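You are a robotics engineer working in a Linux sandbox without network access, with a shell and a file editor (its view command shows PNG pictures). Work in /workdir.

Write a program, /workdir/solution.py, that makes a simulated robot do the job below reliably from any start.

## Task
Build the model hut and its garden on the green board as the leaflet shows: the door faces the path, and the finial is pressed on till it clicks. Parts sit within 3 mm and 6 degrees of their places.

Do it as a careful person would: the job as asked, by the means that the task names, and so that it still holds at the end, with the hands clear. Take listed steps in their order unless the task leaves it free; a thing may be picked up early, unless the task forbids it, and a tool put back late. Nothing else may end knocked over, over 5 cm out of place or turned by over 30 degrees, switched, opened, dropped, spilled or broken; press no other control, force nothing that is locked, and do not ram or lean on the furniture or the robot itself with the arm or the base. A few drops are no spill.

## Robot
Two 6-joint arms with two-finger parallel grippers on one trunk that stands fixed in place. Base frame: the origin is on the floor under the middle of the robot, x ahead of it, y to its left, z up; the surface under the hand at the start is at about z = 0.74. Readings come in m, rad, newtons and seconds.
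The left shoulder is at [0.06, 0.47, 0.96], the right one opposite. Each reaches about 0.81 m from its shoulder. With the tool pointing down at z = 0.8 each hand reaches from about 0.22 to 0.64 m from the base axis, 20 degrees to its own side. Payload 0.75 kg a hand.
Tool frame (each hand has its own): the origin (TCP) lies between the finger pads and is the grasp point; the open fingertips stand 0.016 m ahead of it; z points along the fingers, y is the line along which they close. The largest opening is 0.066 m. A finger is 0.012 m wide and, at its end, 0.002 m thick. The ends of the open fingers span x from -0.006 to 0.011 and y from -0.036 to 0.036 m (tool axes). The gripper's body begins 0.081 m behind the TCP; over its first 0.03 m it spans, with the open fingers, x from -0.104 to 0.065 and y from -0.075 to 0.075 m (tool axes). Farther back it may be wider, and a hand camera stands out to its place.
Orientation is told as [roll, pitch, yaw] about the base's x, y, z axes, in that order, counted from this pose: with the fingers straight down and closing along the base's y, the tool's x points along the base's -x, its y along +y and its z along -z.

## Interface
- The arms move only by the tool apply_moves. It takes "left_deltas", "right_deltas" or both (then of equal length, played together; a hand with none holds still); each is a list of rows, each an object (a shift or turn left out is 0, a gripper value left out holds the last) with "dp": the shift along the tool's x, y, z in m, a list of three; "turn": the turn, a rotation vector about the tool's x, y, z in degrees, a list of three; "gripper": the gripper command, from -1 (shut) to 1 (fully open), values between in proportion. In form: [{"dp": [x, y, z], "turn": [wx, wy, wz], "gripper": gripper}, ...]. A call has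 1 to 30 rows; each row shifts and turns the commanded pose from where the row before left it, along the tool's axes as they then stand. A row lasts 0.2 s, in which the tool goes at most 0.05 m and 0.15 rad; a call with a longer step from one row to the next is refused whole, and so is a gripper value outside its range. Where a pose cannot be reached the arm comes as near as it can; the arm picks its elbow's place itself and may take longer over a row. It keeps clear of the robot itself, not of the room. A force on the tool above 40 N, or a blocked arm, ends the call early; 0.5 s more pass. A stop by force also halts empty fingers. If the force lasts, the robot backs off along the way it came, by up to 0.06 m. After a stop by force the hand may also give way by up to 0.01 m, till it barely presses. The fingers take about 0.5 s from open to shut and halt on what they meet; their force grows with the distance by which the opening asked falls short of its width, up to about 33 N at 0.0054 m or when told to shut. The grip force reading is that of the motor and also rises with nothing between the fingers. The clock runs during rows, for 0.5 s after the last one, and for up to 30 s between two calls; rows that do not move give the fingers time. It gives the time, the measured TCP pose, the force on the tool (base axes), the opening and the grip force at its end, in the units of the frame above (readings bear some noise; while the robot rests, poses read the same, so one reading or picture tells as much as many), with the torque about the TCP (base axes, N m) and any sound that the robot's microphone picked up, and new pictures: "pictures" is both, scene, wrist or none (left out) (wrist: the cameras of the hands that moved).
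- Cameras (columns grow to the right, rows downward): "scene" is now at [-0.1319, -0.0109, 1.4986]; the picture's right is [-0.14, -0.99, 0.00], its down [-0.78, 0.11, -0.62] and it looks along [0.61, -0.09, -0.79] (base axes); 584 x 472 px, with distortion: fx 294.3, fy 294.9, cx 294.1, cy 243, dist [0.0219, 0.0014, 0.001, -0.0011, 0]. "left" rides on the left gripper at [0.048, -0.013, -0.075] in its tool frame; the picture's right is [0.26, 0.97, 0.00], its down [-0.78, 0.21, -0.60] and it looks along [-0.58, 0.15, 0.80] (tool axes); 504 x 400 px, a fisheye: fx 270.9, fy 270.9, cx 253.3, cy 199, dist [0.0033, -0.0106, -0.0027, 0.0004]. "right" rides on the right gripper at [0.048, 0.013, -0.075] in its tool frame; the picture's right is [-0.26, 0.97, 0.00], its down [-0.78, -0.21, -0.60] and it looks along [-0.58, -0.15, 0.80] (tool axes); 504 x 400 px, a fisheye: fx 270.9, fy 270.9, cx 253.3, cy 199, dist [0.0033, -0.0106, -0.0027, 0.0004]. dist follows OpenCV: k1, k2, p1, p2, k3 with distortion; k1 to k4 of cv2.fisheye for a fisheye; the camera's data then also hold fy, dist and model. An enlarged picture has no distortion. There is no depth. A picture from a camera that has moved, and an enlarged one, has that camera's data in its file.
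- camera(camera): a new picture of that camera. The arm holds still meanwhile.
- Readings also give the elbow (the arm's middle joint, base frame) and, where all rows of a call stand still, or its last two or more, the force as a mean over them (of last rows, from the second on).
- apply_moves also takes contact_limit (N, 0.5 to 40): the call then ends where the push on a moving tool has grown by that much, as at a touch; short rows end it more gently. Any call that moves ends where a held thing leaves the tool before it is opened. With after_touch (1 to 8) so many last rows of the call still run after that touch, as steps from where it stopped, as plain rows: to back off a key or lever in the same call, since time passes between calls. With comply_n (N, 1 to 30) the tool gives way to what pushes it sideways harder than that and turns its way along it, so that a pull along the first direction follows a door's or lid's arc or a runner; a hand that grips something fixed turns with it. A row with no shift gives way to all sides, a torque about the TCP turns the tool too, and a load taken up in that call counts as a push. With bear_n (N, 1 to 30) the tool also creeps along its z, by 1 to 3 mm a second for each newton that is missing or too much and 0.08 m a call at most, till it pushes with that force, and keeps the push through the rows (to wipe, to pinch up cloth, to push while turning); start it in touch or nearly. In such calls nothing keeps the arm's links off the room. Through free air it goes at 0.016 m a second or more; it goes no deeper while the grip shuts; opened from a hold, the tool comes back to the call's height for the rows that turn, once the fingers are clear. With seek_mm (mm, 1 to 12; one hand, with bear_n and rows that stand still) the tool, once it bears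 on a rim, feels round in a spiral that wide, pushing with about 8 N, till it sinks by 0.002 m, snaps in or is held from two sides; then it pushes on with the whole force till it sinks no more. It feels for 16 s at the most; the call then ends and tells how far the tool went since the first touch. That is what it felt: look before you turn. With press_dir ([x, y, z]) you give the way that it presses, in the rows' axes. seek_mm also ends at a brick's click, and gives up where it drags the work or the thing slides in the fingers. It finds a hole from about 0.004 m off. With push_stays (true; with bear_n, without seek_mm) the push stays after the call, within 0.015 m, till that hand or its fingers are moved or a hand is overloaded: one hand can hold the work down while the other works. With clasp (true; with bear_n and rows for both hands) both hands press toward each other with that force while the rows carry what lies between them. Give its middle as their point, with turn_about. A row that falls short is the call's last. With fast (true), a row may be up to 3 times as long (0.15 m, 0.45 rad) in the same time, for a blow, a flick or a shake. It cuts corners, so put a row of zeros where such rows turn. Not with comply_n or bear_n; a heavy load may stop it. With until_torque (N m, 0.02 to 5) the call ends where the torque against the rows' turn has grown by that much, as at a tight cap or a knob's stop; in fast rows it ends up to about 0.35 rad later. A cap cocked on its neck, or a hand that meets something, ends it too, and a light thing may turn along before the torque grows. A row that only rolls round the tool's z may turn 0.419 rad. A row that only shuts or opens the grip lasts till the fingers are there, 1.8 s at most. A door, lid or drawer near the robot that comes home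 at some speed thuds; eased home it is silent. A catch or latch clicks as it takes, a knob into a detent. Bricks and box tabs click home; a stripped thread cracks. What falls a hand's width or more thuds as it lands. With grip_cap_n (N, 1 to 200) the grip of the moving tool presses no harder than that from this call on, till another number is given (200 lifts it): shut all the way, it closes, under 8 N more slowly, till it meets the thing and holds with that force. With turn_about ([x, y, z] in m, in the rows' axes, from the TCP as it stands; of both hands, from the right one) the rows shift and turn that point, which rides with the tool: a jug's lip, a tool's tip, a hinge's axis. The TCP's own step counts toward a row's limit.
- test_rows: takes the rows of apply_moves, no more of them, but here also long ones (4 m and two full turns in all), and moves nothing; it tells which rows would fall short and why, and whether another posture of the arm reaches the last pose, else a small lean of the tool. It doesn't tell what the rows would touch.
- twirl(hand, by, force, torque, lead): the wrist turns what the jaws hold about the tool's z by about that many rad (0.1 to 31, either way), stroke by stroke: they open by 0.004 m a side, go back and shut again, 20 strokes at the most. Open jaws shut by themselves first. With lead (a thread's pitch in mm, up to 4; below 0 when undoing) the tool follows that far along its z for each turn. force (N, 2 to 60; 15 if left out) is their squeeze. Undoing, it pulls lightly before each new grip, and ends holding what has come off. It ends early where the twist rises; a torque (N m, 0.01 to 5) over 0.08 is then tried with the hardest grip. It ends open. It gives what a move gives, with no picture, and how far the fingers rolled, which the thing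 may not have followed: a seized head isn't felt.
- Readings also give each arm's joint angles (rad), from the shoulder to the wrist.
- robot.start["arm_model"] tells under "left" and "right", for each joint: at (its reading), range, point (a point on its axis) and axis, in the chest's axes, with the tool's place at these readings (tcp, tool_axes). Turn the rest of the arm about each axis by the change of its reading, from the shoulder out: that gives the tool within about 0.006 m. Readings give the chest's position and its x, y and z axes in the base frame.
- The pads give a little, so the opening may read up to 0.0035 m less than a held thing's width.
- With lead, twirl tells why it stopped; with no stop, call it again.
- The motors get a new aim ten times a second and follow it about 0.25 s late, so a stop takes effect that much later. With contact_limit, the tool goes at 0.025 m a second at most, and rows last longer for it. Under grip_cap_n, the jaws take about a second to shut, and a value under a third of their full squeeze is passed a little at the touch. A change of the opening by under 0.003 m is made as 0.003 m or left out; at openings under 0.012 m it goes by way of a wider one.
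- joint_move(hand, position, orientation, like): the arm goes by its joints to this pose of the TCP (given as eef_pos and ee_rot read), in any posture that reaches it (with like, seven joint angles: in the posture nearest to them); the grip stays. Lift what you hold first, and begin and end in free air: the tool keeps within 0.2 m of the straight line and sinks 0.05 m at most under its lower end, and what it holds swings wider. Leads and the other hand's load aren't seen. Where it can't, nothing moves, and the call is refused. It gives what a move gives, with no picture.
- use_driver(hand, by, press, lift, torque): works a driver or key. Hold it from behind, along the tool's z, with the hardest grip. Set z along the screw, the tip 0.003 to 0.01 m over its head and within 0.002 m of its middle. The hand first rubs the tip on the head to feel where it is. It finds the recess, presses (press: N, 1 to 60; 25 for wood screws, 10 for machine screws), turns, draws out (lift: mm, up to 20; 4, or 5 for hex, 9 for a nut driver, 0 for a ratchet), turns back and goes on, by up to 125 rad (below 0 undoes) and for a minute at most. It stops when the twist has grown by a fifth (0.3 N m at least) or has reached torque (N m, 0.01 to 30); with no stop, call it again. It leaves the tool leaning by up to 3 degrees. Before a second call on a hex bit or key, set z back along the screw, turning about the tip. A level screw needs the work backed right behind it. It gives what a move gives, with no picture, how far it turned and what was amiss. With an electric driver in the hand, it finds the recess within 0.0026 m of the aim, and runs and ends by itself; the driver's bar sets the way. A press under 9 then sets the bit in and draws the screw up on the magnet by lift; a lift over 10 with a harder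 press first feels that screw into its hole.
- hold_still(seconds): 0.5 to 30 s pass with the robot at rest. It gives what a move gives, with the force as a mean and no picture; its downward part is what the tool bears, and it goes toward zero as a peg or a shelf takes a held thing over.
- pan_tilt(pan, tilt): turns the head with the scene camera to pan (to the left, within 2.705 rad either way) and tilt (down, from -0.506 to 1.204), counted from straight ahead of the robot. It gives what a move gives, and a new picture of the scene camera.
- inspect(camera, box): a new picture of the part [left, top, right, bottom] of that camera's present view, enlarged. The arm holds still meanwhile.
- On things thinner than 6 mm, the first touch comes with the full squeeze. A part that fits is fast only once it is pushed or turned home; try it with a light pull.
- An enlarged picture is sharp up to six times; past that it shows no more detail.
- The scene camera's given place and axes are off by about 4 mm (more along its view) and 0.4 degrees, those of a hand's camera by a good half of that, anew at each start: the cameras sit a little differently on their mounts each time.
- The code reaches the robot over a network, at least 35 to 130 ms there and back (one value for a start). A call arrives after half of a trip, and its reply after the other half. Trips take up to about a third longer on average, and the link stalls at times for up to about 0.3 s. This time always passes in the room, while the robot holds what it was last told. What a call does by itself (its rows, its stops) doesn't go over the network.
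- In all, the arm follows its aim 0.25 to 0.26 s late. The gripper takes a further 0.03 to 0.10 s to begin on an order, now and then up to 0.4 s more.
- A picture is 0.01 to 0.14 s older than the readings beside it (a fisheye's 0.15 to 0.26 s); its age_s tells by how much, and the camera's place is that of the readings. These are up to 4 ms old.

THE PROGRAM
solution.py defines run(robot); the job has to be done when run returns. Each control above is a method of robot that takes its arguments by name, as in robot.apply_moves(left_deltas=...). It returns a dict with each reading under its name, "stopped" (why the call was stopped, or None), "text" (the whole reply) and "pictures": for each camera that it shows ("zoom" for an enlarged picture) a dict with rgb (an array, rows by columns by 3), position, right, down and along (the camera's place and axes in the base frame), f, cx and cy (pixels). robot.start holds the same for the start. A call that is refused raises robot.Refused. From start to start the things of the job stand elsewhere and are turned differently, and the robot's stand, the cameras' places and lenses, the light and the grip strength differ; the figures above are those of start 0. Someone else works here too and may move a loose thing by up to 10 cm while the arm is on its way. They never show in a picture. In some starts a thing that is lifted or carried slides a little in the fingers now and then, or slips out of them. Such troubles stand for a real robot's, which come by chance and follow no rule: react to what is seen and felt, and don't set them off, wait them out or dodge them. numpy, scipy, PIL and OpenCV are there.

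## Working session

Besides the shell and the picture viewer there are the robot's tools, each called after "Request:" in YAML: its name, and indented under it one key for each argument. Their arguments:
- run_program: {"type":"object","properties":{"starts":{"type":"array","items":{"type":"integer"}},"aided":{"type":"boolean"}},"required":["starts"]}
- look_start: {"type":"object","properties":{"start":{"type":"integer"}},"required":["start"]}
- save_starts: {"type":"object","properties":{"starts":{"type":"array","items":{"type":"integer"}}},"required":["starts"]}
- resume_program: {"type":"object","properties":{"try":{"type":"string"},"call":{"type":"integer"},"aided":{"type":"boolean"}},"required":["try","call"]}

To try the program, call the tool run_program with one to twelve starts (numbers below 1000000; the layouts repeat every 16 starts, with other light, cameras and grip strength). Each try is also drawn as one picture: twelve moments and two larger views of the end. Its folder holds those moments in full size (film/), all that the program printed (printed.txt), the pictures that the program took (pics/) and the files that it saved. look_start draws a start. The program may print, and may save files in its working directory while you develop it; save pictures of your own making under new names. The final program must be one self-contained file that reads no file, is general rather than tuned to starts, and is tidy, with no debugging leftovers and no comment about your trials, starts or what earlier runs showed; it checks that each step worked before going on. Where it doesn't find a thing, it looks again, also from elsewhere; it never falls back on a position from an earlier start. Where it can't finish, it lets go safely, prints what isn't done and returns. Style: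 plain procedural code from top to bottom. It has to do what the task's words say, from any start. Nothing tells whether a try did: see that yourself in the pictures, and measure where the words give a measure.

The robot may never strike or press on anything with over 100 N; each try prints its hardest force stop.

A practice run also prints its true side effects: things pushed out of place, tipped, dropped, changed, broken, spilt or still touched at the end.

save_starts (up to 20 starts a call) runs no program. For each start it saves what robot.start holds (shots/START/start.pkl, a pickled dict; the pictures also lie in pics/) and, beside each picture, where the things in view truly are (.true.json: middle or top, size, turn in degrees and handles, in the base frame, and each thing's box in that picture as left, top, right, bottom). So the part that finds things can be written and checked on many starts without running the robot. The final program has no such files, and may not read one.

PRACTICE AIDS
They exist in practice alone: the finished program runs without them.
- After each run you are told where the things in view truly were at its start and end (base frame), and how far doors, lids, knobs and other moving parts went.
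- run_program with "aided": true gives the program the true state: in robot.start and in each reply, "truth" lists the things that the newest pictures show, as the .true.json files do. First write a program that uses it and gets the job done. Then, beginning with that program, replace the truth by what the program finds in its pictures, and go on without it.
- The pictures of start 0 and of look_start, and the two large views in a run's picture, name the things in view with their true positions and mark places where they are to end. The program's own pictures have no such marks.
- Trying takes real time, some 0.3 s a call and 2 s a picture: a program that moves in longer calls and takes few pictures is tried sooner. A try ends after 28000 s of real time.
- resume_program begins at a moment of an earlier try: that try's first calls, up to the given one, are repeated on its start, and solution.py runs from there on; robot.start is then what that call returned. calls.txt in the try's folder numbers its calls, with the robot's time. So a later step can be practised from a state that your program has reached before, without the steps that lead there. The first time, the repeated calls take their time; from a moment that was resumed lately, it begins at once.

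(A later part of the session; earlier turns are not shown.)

```bash
cd /workdir; ls; wc -l src/*.py dev/*.py; ls runs/009_start0 | head -80; cat runs/009_start0/log.txt | cut -c1-220 | head -200
```

```text
__pycache__
dev
pics
runs
shots
solution.py
src
src_old
start0
   203 src/a_geom.py
   107 src/b_kit.py
   190 src/c_arm.py
   398 src/d_see.py
   114 src/e_find.py
   198 src/f_move.py
    20 dev/a1.py
    11 dev/a2.py
    14 dev/a3.py
    65 dev/ba.py
    52 dev/dv.py
    19 dev/e2.py
    40 dev/e3.py
    31 dev/e4.py
    18 dev/e5.py
    10 dev/e6.py
    56 dev/e7.py
    58 dev/hooks.py
    13 dev/lt.py
     8 dev/mont.py
    44 dev/r1.py
    27 dev/r2.py
    25 dev/r3.py
    11 dev/t1.py
    13 dev/t10.py
    15 dev/t2.py
    28 dev/t3.py
    30 dev/t4.py
    15 dev/t5.py
    10 dev/t6.py
     9 dev/t7.py
    21 dev/t8.py
    13 dev/t9.py
    12 dev/tile.py
     7 dev/v.py
    91 dev/xlib.py
  1996 total
calls.txt
f001_0.jpg
f002_0.jpg
f003_0.jpg
f004_0.jpg
f005_0.jpg
f006_0.jpg
f007_0.jpg
f008_0.jpg
f009_0.jpg
f010_0.jpg
f011_0.jpg
f012_0.jpg
f013_0.jpg
f014_0.jpg
f015_0.jpg
f016_0.jpg
f017_0.jpg
f018_0.jpg
f019_0.jpg
f020_0.jpg
f021_0.jpg
f022_0.jpg
f023_0.jpg
f024_0.jpg
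f025_0.jpg
f026_0.jpg
f027_0.jpg
f028_0.jpg
f029_0.jpg
f030_0.jpg
f030_1.jpg
f031_0.jpg
f031_1.jpg
f032_0.jpg
f032_1.jpg
f033_0.jpg
f033_1.jpg
f034_0.jpg
f035_0.jpg
f036_0.jpg
f037_0.jpg
f037_1.jpg
f038_0.jpg
f038_1.jpg
f039_0.jpg
f039_1.jpg
f040_0.jpg
f040_1.jpg
film
film.png
log.txt
pics
printed.txt
solution.py
world.pkl
1 c5 t8 fit ['s'] True 0.2s board 0.99/366 [-0.3 0.0 0.0][-0.0 -0.0 2.3]
2 c6 t8 fit ['s'] True 0.4s rack 0.87/812 [0.5 -0.5 -0.0][-0.0 -0.0 -1.3]
3 c7 t8 fit ['s'] False 0.1s stand 0.00/0 [0.0 0.0 0.0][0.0 0.0 0.0]
4 c8 t8 fit ['s'] False 0.3s stand 0.25/28 [0.0 0.0 0.0][0.0 0.0 0.0]
5 c9 t8 fit ['s'] False 0.3s stand 0.16/37 [0.0 0.0 0.0][0.0 0.0 0.0]
6 c10 t8 fit ['s'] False 0.1s stand 0.00/0 [0.0 0.0 0.0][0.0 0.0 0.0]
7 c11 t8 fit ['s'] True 0.2s large roof 0.78/128 [-0.7 0.0 -0.0][0.0 0.0 -0.3]
8 c12 t8 fit ['s'] False 0.1s medium roof 0.00/0 [0.0 0.0 0.0][0.0 0.0 0.0]
9 c13 t8 fit ['s'] False 0.1s small roof 0.00/0 [0.0 0.0 0.0][0.0 0.0 0.0]
10 c14 t8 fit ['s'] False 0.1s wide crown 0.00/0 [0.0 0.0 0.0][0.0 0.0 0.0]
11 c15 t8 fit ['s'] False 0.1s small crown 0.00/0 [0.0 0.0 0.0][0.0 0.0 0.0]
12 c16 t8 fit ['s'] True 0.3s leaflet 0.50/150 [-0.4 2.0 0.0][0.0 -0.0 -1.5]
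12 c16 t8 left dq [0 0 0 0 0 0] +- [16 8 8 40 30 35] cam [0.0 0.0 0.0][0.0 0.0 0.0] +- [1.8 1.8 2.5] wob [0.0 0.0 0.0][0.0 0.0 0.0]
12 c16 t8 right dq [0 0 0 0 0 0] +- [16 8 8 40 30 35] cam [0.0 0.0 0.0][0.0 0.0 0.0] +- [1.8 1.8 2.5] wob [0.0 0.0 0.0][0.0 0.0 0.0]
12 c16 t8 head [0.2 1.7 6.7][0.2 -0.0 0.1] board [439.8 -45.8 740.0][-0.0 0.0 -85.8] rack [392.1 256.5 740.0][-0.0 0.0 -89.5]
13 c18 t30 fit ['r'] True 0.3s board 0.98/275 [0.2 1.3 -0.0][-0.0 0.0 0.1]
14 c20 t33 fit ['r'] True 0.3s board 0.98/271 [0.4 -0.5 0.0][-0.0 0.0 -0.0]
15 c23 t41 fit ['r'] True 0.3s board 0.97/271 [-0.5 -0.0 0.0][-0.0 -0.0 -0.1]
16 c26 t52 fit ['r'] True 0.1s 
17 c28 t56 fit ['r'] True 0.2s 
18 c30 t58 fit ['r'] True 0.1s 
19 c33 t66 fit ['r'] True 0.2s board 0.99/235 [0.1 0.2 -0.0][-0.0 0.0 0.0]
20 c36 t74 fit ['r'] True 0.2s board 0.98/241 [-0.2 0.2 -0.0][-0.0 0.0 0.0]
20 c36 t74 left dq [0 0 0 0 0 0] +- [16 8 8 40 30 35] cam [0.0 0.0 0.0][0.0 0.0 0.0] +- [1.8 1.8 2.5] wob [0.0 0.0 0.0][0.0 0.0 0.0]
20 c36 t74 right dq [28 10 -7 -53 -30 38] +- [3 2 3 1 1 5] cam [2.8 0.2 -4.2][-0.1 -0.2 -0.1] +- [0.3 0.4 0.6] wob [0.1 0.2 0.1][-0.0 0.0 0.0]
20 c36 t74 head [-0.8 0.4 8.1][0.3 -0.0 0.1] board [441.7 -44.3 740.0][-0.0 0.0 -85.8] rack [393.9 257.9 740.1][-0.0 0.0 -89.4]
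21 c39 t84 fit ['l'] True 0.3s board 0.95/237 [0.7 0.6 0.0][-0.0 0.0 -0.1]
22 c41 t86 fit ['l'] True 0.2s board 0.96/257 [1.0 0.8 -0.0][-0.0 0.0 -0.1]
23 c44 t95 fit ['l'] True 0.3s board 1.00/258 [0.9 0.8 0.0][-0.0 0.0 -0.1]
24 c47 t105 fit ['l'] True 0.3s 
25 c49 t110 fit ['l'] True 0.2s 
26 c51 t112 fit ['l'] True 0.2s 
27 c54 t121 fit ['l'] True 0.1s board 0.99/268 [0.4 0.3 0.0][-0.0 0.0 -0.1]
28 c57 t129 fit ['l'] True 0.2s board 0.97/287 [0.1 0.1 -0.0][-0.0 0.0 -0.0]
28 c57 t129 left dq [17 -2 4 -44 -17 -19] +- [1 2 3 1 1 5] cam [1.1 -0.4 4.8][-0.3 0.0 -0.0] +- [0.3 0.3 0.5] wob [-0.0 0.1 0.0][0.0 -0.0 -0.0]
28 c57 t129 right dq [21 10 -6 -52 -30 36] +- [1 2 3 1 1 5] cam [2.7 0.2 -4.4][-0.1 -0.2 -0.2] +- [0.3 0.4 0.6] wob [0.0 0.0 0.0][-0.0 0.0 -0.0]
28 c57 t129 head [-0.2 -1.6 9.9][0.3 0.1 0.3] board [444.3 -47.3 740.0][-0.0 0.0 -86.1] rack [397.9 255.1 740.1][-0.0 0.0 -89.7]
29 c60 t134 fit ['l'] True 0.2s post 0.81/47 [0.1 0.1 -0.0][-0.0 0.0 -0.0]
29 c61 t135   corr [-1.7 -2.3 -8.7] [0.4 -0.0 -0.2] left [0.7 0.2 -1.6] lag [-5 12 4 11 5 -10] daim [-5 9 8 2 -16 -2] dq [-6 7 11 2 -18 -8] F [3 -2 5] w40.0
29 c62 t136   corr [0.7 0.2 -1.6] [0.4 -0.0 -0.2] left [-0.5 1.0 0.1] lag [-4 14 0 11 6 -4] daim [2 2 -3 1 -10 10] dq [-0 4 -1 3 -8 4] F [-4 3 2] w40.0
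29 c63 t137   corr [-0.5 1.0 0.1] [0.4 0.3 0.2] left [-0.4 1.0 0.6] lag [-1 12 -2 9 5 1] daim [1 0 -2 1 5 -7] dq [0 1 0 -1 -1 3] F [-1 1 3] w40.0
29 c64 t138   corr [-0.4 1.0 0.6] [0.4 0.2 0.3] left [0.6 -0.6 1.1] lag [-0 11 -4 11 10 -8] daim [1 -4 -2 1 5 -3] dq [2 0 0 -1 8 -4] F [-7 5 1] w40.0
30 c66 t138 fit ['l', 's'] True 0.4s post 0.92/128 [0.2 0.0 0.0][-0.0 -0.1 0.0]
30 c68 t142   corr [0.2 1.2 -2.4] [0.5 -0.0 -0.2] left [0.4 0.5 0.8] lag [-2 12 7 11 2 -5] daim [3 3 2 3 -5 10] dq [0 5 1 3 -3 5] F [3 -3 5] w40.0
30 c69 t143   corr [0.4 0.5 0.8] [0.2 -0.1 0.2] left [2.0 -0.6 1.2] lag [0 10 8 11 -0 1] daim [1 -11 -7 1 5 -6] dq [-0 -1 2 -1 7 4] F [-9 5 -1] w40.0
30 c70 t144   corr [2.0 -0.6 1.2] [-0.1 -0.5 0.3] left [-1.8 0.8 -1.3] lag [1 -1 -1 13 -2 -9] daim [1 -4 -9 2 -7 -5] dq [-0 1 -8 7 -6 -12] F [-1 1 -1] w40.0
30 c71 t145   corr [-1.8 0.8 -1.3] [0.2 0.3 -0.2] left [0.3 0.6 -0.2] lag [2 -5 -2 8 -3 -1] daim [-2 6 12 -3 11 7] dq [0 -0 3 -6 4 8] F [4 -3 -1] w40.0
30 c72 t146   corr [0.3 0.6 -0.2] [0.1 -0.2 0.1] left [0.4 0.5 -0.1] lag [0 1 7 11 3 -2] daim [1 2 1 1 -2 -3] dq [0 -0 1 0 -1 -0] F [1 -1 2] w40.0
30 c73 t147   corr [0.4 0.5 -0.1] [0.1 -0.2 0.1] left [0.5 0.4 0.1] lag [2 3 7 12 2 -5] daim [1 1 0 1 -3 -1] dq [0 1 -1 -2 2 1] F [2 -0 1] w40.0
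31 c75 t147 fit ['l', 's'] True 0.4s post 0.96/94 [0.0 -0.0 -0.0][-0.0 0.0 0.0]
31 c75 t147 in hand [-0.4 0.6 0.4][0.3 0.1 0.1]
31 c76 t149 w 19.2 33.1
32 c78 t149 fit ['l', 's'] True 0.4s post 0.93/56 [-0.2 -0.3 0.0][-0.1 0.4 0.2]
32 c78 t149 in hand [-0.5 0.4 0.5][0.1 0.5 0.3]
33 c81 t151 fit ['l', 's'] True 0.4s post 0.70/74 [0.4 1.0 -0.0][0.1 -0.0 -0.1]
33 c81 t151 in hand [-0.5 0.5 0.4][0.2 0.5 0.3] 19.2
34 c85 t161 raw 
35 c86 t161 raw 
36 c87 t161 raw 
37 c92 t171 fit ['l', 's'] True 0.3s post 0.96/156 [-0.3 -0.3 -0.2][0.1 0.1 0.1] board 0.97/439 [0.1 0.1 0.0][-0.0 -0.0 -0.0]
37 c92 t171 in hand [-0.8 0.5 0.4][0.3 0.7 0.4] rel [0.3 -0.4 34.2][-0.1 0.1 0.0]
37 c94 t173   corr [0.5 0.2 -2.2] [-0.1 -0.1 -0.1] left [0.3 0.7 0.7] lag [0 9 16 4 -12 -3] daim [2 4 1 0 -4 8] dq [-0 5 0 -0 -6 4] F [1 -2 4] w19.2
37 c95 t175   corr [0.3 0.7 0.7] [-0.1 -0.1 0.1] left [2.5 -2.7 4.2] lag [2 9 17 5 -9 1] daim [1 -16 0 0 9 -5] dq [-0 -1 14 2 -1 -6] F [8 -11 -2] w19.2
37 c96 t176   corr [2.5 -2.7 4.2] [-0.6 -0.4 -0.2] left [-0.4 1.6 2.0] lag [3 -6 4 3 2 3] daim [1 -9 -14 -2 -10 4] dq [1 1 -8 -3 -10 10] F [12 -17 -4] w19.2
37 c97 t177   corr [-0.4 1.6 2.0] [0.2 0.1 0.4] left [-1.0 0.9 0.7] lag [3 -16 -3 3 2 -3] daim [1 -3 -1 1 10 -6] dq [2 -3 1 -2 2 -3] F [10 -14 -5] w19.2
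37 c98 t178   corr [-1.0 0.9 0.7] [0.3 -0.0 0.0] left [-0.2 -1.9 0.8] lag [1 -16 -4 6 10 -5] daim [-3 -1 1 1 5 -1] dq [0 -0 -0 3 11 -7] F [5 -7 -5] w19.2
37 c99 t179   corr [-0.2 -1.9 0.8] [-0.2 -0.2 -0.5] left [-0.9 -0.2 0.2] lag [-2 -17 -2 4 4 2] daim [-2 -1 -1 0 -11 7] dq [-1 -0 -1 1 -5 8] F [5 -9 -5] w19.2
38 c101 t179 fit ['l', 's'] True 0.3s post 0.89/135 [0.1 0.0 0.1][-0.0 -0.1 0.0] board 0.96/390 [0.0 0.0 0.0][-0.0 0.0 0.0]
38 c101 t179 in hand [-0.7 0.6 0.3][0.3 0.6 0.4] rel [-0.0 1.1 14.3][0.0 -0.0 -0.1]
38 c101 t179 h 14.3
38 c102 t180   corr [-1.1 -0.1 -0.3] [0.0 0.0 0.1] left [0.5 0.2 -0.5] lag [-3 -19 -2 3 -1 0] daim [-1 0 6 -1 5 -7] dq [-3 -3 5 1 -1 -4] F [16 -21 -4] w19.2
38 c102 t180 h 14.5
38 c103 t181   corr [0.5 0.2 -0.3] [-0.0 0.0 0.1] left [-0.0 1.5 0.3] lag [-2 -16 -2 2 5 -3] daim [2 7 -0 -0 -6 -0] dq [0 -0 3 -1 -9 -0] F [13 -18 -2] w19.2
38 c103 t181 h 13.9
38 c104 t182   corr [-0.0 1.5 -0.3] [0.3 0.1 0.1] left [1.1 0.1 -0.5] lag [1 -8 -4 3 8 -3] daim [2 6 -1 1 4 -0] dq [0 -0 -0 -1 7 -1] F [0 -1 -2] w19.2
38 c104 t182 h 14.1
38 c105 t183   corr [1.1 0.1 -0.3] [0.1 -0.1 -0.0] left [-0.2 1.1 -2.1] lag [2 -2 -5 5 5 -2] daim [1 7 -2 1 -10 7] dq [-0 1 -8 3 4 -0] F [-11 16 -0] w19.2
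38 c105 t183 h 15.9
38 c106 t184   corr [-0.2 1.1 -0.3] [0.1 0.1 -0.0] left [-1.1 0.2 -0.3] lag [4 4 1 3 -9 5] daim [1 -0 4 -2 10 2] dq [4 -0 0 -5 0 4] F [0 -1 1] w19.2
38 c106 t184 h 15.9
38 c107 t185   corr [-1.1 0.2 -0.3] [0.2 -0.1 -0.1] left [-0.4 -1.1 0.4] lag [0 5 5 6 1 2] daim [-4 1 2 2 5 -1] dq [0 1 -1 0 5 5] F [5 -7 2] w19.2
38 c107 t185 h 15.2
38 c108 t186   corr [-0.4 -1.1 -0.3] [-0.1 -0.3 0.1] left [0.5 -0.1 -0.2] lag [-4 4 8 7 1 -3] daim [-2 2 1 1 -7 -6] dq [-2 -1 2 0 -3 -4] F [0 -1 3] w19.2
38 c108 t186 h 15.1
38 c109 t187   corr [0.5 -0.1 -0.3] [0.0 -0.2 0.1] left [-0.1 0.7 -0.0] lag [-3 7 6 8 -3 -5] daim [0 2 0 1 -3 -1] dq [0 -1 2 -0 -6 -0] F [-0 2 2] w19.2
38 c109 t187 h 14.8
38 c110 t188   corr [-0.1 0.7 -0.3] [0.2 -0.1 0.1] left [0.3 0.0 0.1] lag [-3 9 4 10 0 -6] daim [-0 1 1 1 5 -1] dq [-1 0 1 2 1 -2] F [-6 9 2] w19.2
38 c110 t188 h 14.4
38 c111 t189   corr [0.3 0.0 -1.5] [0.1 -0.1 0.1] left [-0.7 -1.3 1.2] lag [-3 10 4 9 4 -6] daim [1 4 3 1 -10 -1] dq [0 6 -2 6 0 -3] F [-3 5 3] w19.2
38 c111 t189 h 11.8
38 c112 t190   corr [-0.7 -1.3 -0.3] [-0.3 0.0 -0.1] left [1.3 -0.4 1.2] lag [-2 8 9 4 -6 -4] daim [-1 0 1 -8 -3 -1] dq [-2 3 -2 -3 2 -2] F [-5 10 1] w19.2
38 c112 t190 h 10.3
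38 c113 t191   corr [1.3 -0.4 -0.3] [-0.3 -0.2 -0.1] left [1.2 -0.3 -0.2] lag [-1 5 12 -1 -11 -3] daim [4 0 1 -0 -5 7] dq [-0 -1 2 0 -3 0] F [-9 11 3] w19.2
38 c113 t191 h 10.2
38 c114 t192   corr [1.2 -0.3 -0.3] [-0.3 -0.2 -0.0] left [-0.1 0.7 0.1] lag [3 6 11 -2 -14 4] daim [1 1 1 -1 -4 1] dq [3 1 -0 -5 -7 12] F [4 -6 5] w19.2
38 c114 t192 h 9.8
38 c115 t193   corr [-0.1 0.7 -0.3] [0.1 -0.2 0.5] left [0.0 -0.2 0.1] lag [1 5 12 3 -11 -7] daim [0 0 1 2 9 -6] dq [0 -0 2 2 1 -7] F [-3 4 1] w19.2
39 c117 t193 fit ['l', 's'] True 0.3s post 0.92/106 [-0.0 0.1 -0.1][0.0 -0.1 0.0] board 0.96/381 [0.0 0.0 0.0][-0.0 0.0 0.0]
39 c117 t193 in hand [-0.6 0.7 0.3][0.3 0.5 0.4] rel [0.0 0.3 8.9][-0.2 -0.0 -0.1]
40 c121 t197 fit ['l', 's'] True 0.4s post 0.78/115 [-0.1 0.6 -0.2][-0.2 0.2 -0.1]
40 c121 t197 rel [-0.2 0.1 8.6][-0.5 0.1 0.1]
40 c121 t197 left dq [17 -3 5 -45 -18 -18] +- [1 1 2 1 1 5] cam [1.2 -0.4 5.0][-0.3 0.0 -0.0] +- [0.3 0.3 0.4] wob [-0.2 0.3 0.4][-0.0 -0.0 0.1]
40 c121 t197 right dq [21 10 -6 -52 -30 36] +- [1 2 3 1 1 5] cam [2.7 0.2 -4.4][-0.1 -0.2 -0.2] +- [0.3 0.3 0.6] wob [-0.0 -0.0 0.0][-0.0 -0.0 -0.0]
40 c121 t197 head [-0.0 -1.6 9.7][0.3 0.1 0.3] board [444.3 -47.4 739.9][-0.0 0.0 -86.1] rack [397.8 255.1 740.1][-0.0 0.0 -89.7]
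```

```bash
cd /workdir; cat src/a_geom.py src/b_kit.py
```

```text
"""Builds the model hut and its garden with two soft arms, guided by their cameras."""
import cv2
import numpy as np
from scipy.linalg import block_diag
from scipy.spatial import ConvexHull
from scipy.spatial.transform import Rotation

MM = 0.001
DEG = np.pi / 180
UP = np.array([0.0, 0.0, 1.0])
TABLE_Z = 0.74


# ---------------------------------------------------------------- poses

def rot_x(a):
    return np.array([[1, 0, 0], [0, np.cos(a), -np.sin(a)], [0, np.sin(a), np.cos(a)]])


def rot_y(a):
    return np.array([[np.cos(a), 0, np.sin(a)], [0, 1, 0], [-np.sin(a), 0, np.cos(a)]])


def rot_z(a):
    return np.array([[np.cos(a), -np.sin(a), 0], [np.sin(a), np.cos(a), 0], [0, 0, 1]])


def pose(place=(0, 0, 0), turn=None):
    T = np.eye(4)
    T[:3, 3] = place
    if turn is not None:
        T[:3, :3] = turn
    return T


def inverse(T):
    return pose(-T[:3, :3].T @ T[:3, 3], T[:3, :3].T)


def carry(T, points):
    return np.asarray(points) @ T[:3, :3].T + T[:3, 3]


def turn_of(vector):
    return cv2.Rodrigues(np.asarray(vector, float))[0]


def vector_of(turn):
    return Rotation.from_matrix(turn).as_rotvec()


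def step_pose(step):
    return pose(step[:3], turn_of(step[3:]))


def step_of(T):
    return np.concatenate([T[:3, 3], vector_of(T[:3, :3])])


def adjoint(T):
    """Turns a small step along a pose's own axes into the shift and turn that it gives the room's origin."""
    R = T[:3, :3]
    return np.block([[R, np.cross(T[:3, 3], R.T).T], [np.zeros((3, 3)), R]])


def shifted(T, shift):
    return pose(T[:3, 3] + shift, T[:3, :3])


def heading(T):
    return np.arctan2(T[1, 0], T[0, 0])


def lean(T):
    return np.arccos(np.clip(T[2, 2], -1, 1))


def wrapped(angle, period=2 * np.pi):
    return (angle + period / 2) % period - period / 2


def length(v):
    return np.linalg.norm(v, axis=-1)


def unit(v):
    return v / (length(v)[..., None] + 1e-12)


# ---------------------------------------------------------------- solids (sizes in mm)

def hull(corners, stuff, flat=False):
    """A convex solid. A flat one is a mark on a face: a hole, a path."""
    corners = np.array(corners, float) * MM
    planes = []
    for plane in ConvexHull(corners).equations:
        if not any(np.allclose(plane, other, atol=1e-6) for other in planes):
            planes.append(plane)
    planes = np.array(planes)
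    on = np.abs(corners @ planes[:, :3].T + planes[:, 3]) < 1e-7
    edges = []
    for i in range(len(planes)):
        for j in range(i):
            ends = corners[on[:, i] & on[:, j]]
            if len(ends) == 2 and (not flat or max(planes[i, 2], planes[j, 2]) > 0.99):
                edges.append([ends[0], ends[1], planes[i, :3], planes[j, :3]])
    middle = corners.mean(0)
    return {'planes': planes[np.arange(8) % len(planes)], 'edges': np.array(edges), 'stuff': stuff, 'flat': flat,
            'corners': corners, 'middle': middle, 'reach': length(corners - middle).max()}


def box(x, y, z, stuff, flat=False):
    return hull([(a, b, c) for a in x for b in y for c in z], stuff, flat)


def span(middle, width):
    return middle - width / 2, middle + width / 2


def turned(profile, stuff, at=(0, 0), flat=False):
    """A round solid from its outline [(radius, height), ...], as a list of cone slices."""
    profile = np.array(profile, float) * MM
    at = np.array(at, float) * MM
    sides = unit(np.diff(profile, axis=0)[:, ::-1] * [1, -1])
    slices = []
    for i in range(len(sides)):
        (r0, z0), (r1, z1) = profile[i], profile[i + 1]
        rings = [(r1, z1, sides[i], sides[i + 1] if i + 1 < len(sides) else np.array([0.0, 1.0]))]
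        if i == 0 and not flat:
            rings.append((r0, z0, sides[0], np.array([0.0, -1.0])))
        slices.append({'cone': np.array([at[0], at[1], r0, z0, r1, z1]), 'rings': rings, 'side': sides[i],
                       'stuff': stuff, 'flat': flat, 'middle': np.array([at[0], at[1], (z0 + z1) / 2]),
                       'reach': np.hypot(max(r0, r1), (z1 - z0) / 2)})
    return slices


def skin_of(solids):
    """Points along the edges of the solids, for collision tests."""
    points = [np.zeros((0, 3))]
    for solid in solids:
        for a, b, _, _ in solid.get('edges', []):
            points.append(np.linspace(a, b, 2 + int(length(b - a) / (6 * MM))))
        if 'cone' in solid:
            x, y, r0, z0, r1, z1 = solid['cone']
            for r, z in np.linspace((r0, z0), (r1, z1), 2 + int((z1 - z0) / (12 * MM))):
                a = np.linspace(0, 2 * np.pi, 8 + int(r / MM), endpoint=False)
                points.append(np.column_stack([x + r * np.cos(a), y + r * np.sin(a), z + 0 * a]))
    return np.unique(np.concatenate(points).round(4), axis=0)


def shape(solids, bulk=None):
    """What a thing looks like (solids) and the room that it takes (bulk)."""
    bulk = [solid for solid in solids if not solid['flat']] if bulk is None else bulk
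    skin = skin_of(bulk)
    middle = (skin.min(0) + skin.max(0)) / 2
    return {'solids': solids, 'bulk': bulk, 'skin': skin, 'middle': middle, 'reach': length(skin - middle).max()}


def distance_to(solids, points):
    """The signed distance of the nearest of the points from the solids; it errs on the small side."""
    nearest = 9.0
    for solid in solids:
        if 'planes' in solid:
            away = (points @ solid['planes'][:, :3].T + solid['planes'][:, 3]).max(-1)
        else:
            x, y, r0, z0, _, z1 = solid['cone']
            side = (length(points[..., :2] - (x, y)) - r0) * solid['side'][0] + (points[..., 2] - z0) * solid['side'][1]
            away = np.maximum(side, np.maximum(z0 - points[..., 2], points[..., 2] - z1))
        nearest = min(nearest, away.min(initial=9.0))
    return nearest


def gap_between(one, other, T, enough):
    """The gap between two shapes, the first at pose T in the other's frame, as far as it is under enough."""
    if length(carry(T, one['middle']) - other['middle']) > one['reach'] + other['reach'] + enough:
        return enough
    for a, b, step in ((one, other, T), (other, one, inverse(T))):
        points = carry(step, a['skin'])
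        points = points[length(points - b['middle']) < b['reach'] + enough]
        if len(points):
            enough = min(enough, distance_to(b['bulk'], points))
    return enough


def body(name, form=None, T=None, parent=None):
    """A rigid thing; T is its pose in its parent, or in the room if it has none."""
    return {'name': name, **(form or {}), 'T': np.eye(4) if T is None else T, 'parent': parent}


def placed(thing):
    return thing['T'] if thing['parent'] is None else placed(thing['parent']) @ thing['T']


def middle_of(thing):
    return carry(placed(thing), thing['middle'])


def rides_on(thing, other):
    return thing is other or (thing['parent'] is not None and rides_on(thing['parent'], other))


def without(things, *left_out):
    return [thing for thing in things if not any(thing is other for other in left_out)]


# ---------------------------------------------------------------- the kit

COLOURS = {'table': (215, 180, 135), 'lawn': (145, 205, 115), 'hole': (73, 113, 57), 'path': (255, 240, 180),
           'bark': (150, 105, 75), 'holder': (195, 150, 104), 'wall': (255, 215, 88), 'white': (245, 235, 215),
           'pane': (115, 155, 200), 'tile': (215, 115, 78), 'peg': (230, 185, 130), 'blue': (90, 130, 190),
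           'gold': (235, 185, 75), 'fir': (85, 145, 88), 'leaf': (133, 212, 99), 'dark': (50, 48, 48),
           'shade': (15, 42, 20), 'paper': (250, 255, 255)}
STUFFS = list(COLOURS)

HUT = (-35.0, 30.0)
POST_HOLES = [(HUT[0] + a, HUT[1] + b) for a in (-38, 38) for b in (-38, 38)]
FENCE_SLOTS = [(-92.0, -80.0), (25.0, -80.0), (92.0, -80.0)]
TREE_HOLE = (90.0, 52.0)
BARREL_HOLE = (66.0, -22.0)
LAWN = 20.0


def board_solids():
    top = (LAWN, LAWN + 0.05)
    solids = [box(span(0, 260), span(0, 200), (1.5, LAWN), 'lawn')]
    solids += [box(span(x, 20.8), span(y, 20.8), top, 'hole', True) for x, y in POST_HOLES]
    solids += [box(span(x, 53), span(y, 6.8), top, 'hole', True) for x, y in FENCE_SLOTS]
    solids += turned([(8.4, z) for z in top], 'hole', TREE_HOLE, True)
    solids += turned([(13.4, z) for z in top], 'hole', BARREL_HOLE, True)
    path = [(-58, -99), (-11.4, -99), (-23.6, -10.7), (-45.8, -10.7)]
    return solids + [hull([(x, y, z) for x, y in path for z in top], 'path', True)]


def post_solids():
    ridges = [box(span(x, 5.95), span(y, 5.95), (0.2, 79.9), 'bark') for x in (-6.8, 6.8) for y in (-6.8, 6.8)]
    return ridges + [box(span(0, 9.7), span(0, 9.7), (0.22, 79.88), 'bark')]


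def wall_solids(kind):
    """A wall runs along its x; its outer face looks along -y."""
    solids = [box(span(0, 63.4), span(0, 5.7), (0.3, 69.6), 'wall')]
    if kind == 'door':
        solids.append(box(span(0, 25.6), (-4.6, -2.5), (0.5, 43.7), 'bark'))
    if kind == 'window':
        solids.append(box(span(0, 25.5), (-4.5, -2.5), (28.2, 53.5), 'white'))
        solids += [box(span(x, 9.7), (-4.6, -4.5), span(z, 9.7), 'pane') for x in (-5.8, 5.8) for z in (35, 46.6)]
    return solids


def fence_solids():
    solids = [box(span(0, 51.4), span(0, 5.6), (0.2, 15.6), 'white'), box(span(0, 46), span(0, 3.9), (28.2, 32.8), 'white')]
    for x in (-21.3, -7.1, 7.1, 21.3):
        outline = [(x - 4.4, 15), (x + 4.4, 15), (x + 4.4, 39), (x, 43.7), (x - 4.4, 39)]
        solids.append(hull([(a, y, z) for a, z in outline for y in (-2.8, 2.8)], 'white'))
    return solids


def block(width, depth, height):
    return [box(span(0, width), span(0, depth), (0, height), 'dark')]


SHAPES = {
    'post': shape(post_solids(), block(20, 20, 80)),
    'door wall': shape(wall_solids('door'), block(64, 6, 70)),
    'window wall': shape(wall_solids('window'), block(64, 6, 70)),
    'plain wall': shape(wall_solids('plain'), block(64, 6, 70)),
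    'fence': shape(fence_solids(), block(52, 6, 44)),
    'barrel': shape(turned([(12, 0), (13, 1), (13, 40.6), (11.8, 41.8)], 'blue')),
    'finial': shape(turned([(12, 0), (12, 11), (11, 15), (7, 20), (3, 25), (0.7, 30)], 'gold')),
    'large roof': shape(turned([(70.3, 8.5), (63.7, 27.5)], 'tile') + turned([(14, 27.5), (14, 40.2), (12.3, 41.8)], 'peg')),
    'medium roof': shape(turned([(64.2, 0), (49.3, 19.7)], 'tile') + turned([(14, 19.7), (14, 32.2), (12.3, 33.8)], 'peg')),
    'small roof': shape(turned([(50.2, 0), (37.4, 12), (23, 20.5), (7, 26)], 'tile')
                        + turned([(7, 26), (7, 36.2), (5.4, 37.8)], 'peg')),
    'trunk': shape(turned([(7, 0), (8, 1), (8, 54.8)], 'bark') + turned([(4, 54.8), (4, 93.7), (3, 94.7)], 'peg')),
    'wide crown': shape(turned([(24, 0), (28, 8), (28, 15.5), (21, 23.7)], 'fir')
                        + turned([(4.4, 23.7), (4.4, 23.75)], 'shade', flat=True)),
    'small crown': shape(turned([(15.7, 0), (19.4, 5), (20, 12), (16.5, 20), (10.3, 26), (2, 29)], 'leaf')),
}

# The rack tray: x runs along the rows, y from the barrel's end to the posts.
RACK = ([('post', x, 125) for x in (-90, -30, 30, 90)]
        + [('window wall', -55, 60), ('plain wall', 55, 60), ('window wall', -55, -5), ('door wall', 55, -5)]
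        + [('fence', x, -70) for x in (-83, 0, 83)] + [('barrel', -55, -125), ('finial', 50, -125)])
TRAY_FLOOR = 4.0
LOOSE = ['large roof', 'medium roof', 'small roof', 'wide crown', 'small crown']
ROUND = LOOSE + ['trunk', 'barrel', 'finial']
SYMMETRY = {'post': np.pi / 2, 'stand': np.pi / 2, 'plain wall': np.pi, 'fence': np.pi, **{name: 0.0 for name in ROUND}}


def rack_solids():
    height = (TRAY_FLOOR, 15.8)
    solids = [box(span(0, 215.8), span(125, 35.8), height, 'holder')]
    solids += [box(span(x, 22), span(125, 22), (15.8, 15.85), 'bark', True) for kind, x, _ in RACK if kind == 'post']
    for kind, x, y in RACK:
        if 'wall' in kind or kind == 'fence':
            half = 26 if kind == 'fence' else 32
            for side in (-1, 1):
                solids.append(box(span(x + side * (half + 2.35), 3), span(y, 7.5), height, 'holder'))
                solids += [box(span(x + side * (half - 1.45), 10.6), span(y + face * 5.6, 3.7), height, 'holder')
                           for face in (-1, 1)]
    return solids


def stand_solids():
    return [box(span(0, 35.6), span(0, 35.6), (0, 13.7), 'holder')] + turned([(9, 13.7), (9, 13.75)], 'bark', flat=True)


def leaflet_solids():
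    """The leaflet leans back on its stand; its x runs along its foot."""
    return [hull([(x, y, z) for x in (-210, 210) for y, z in ((0, 2), (150, 258), (150, 0))], 'paper')]
```

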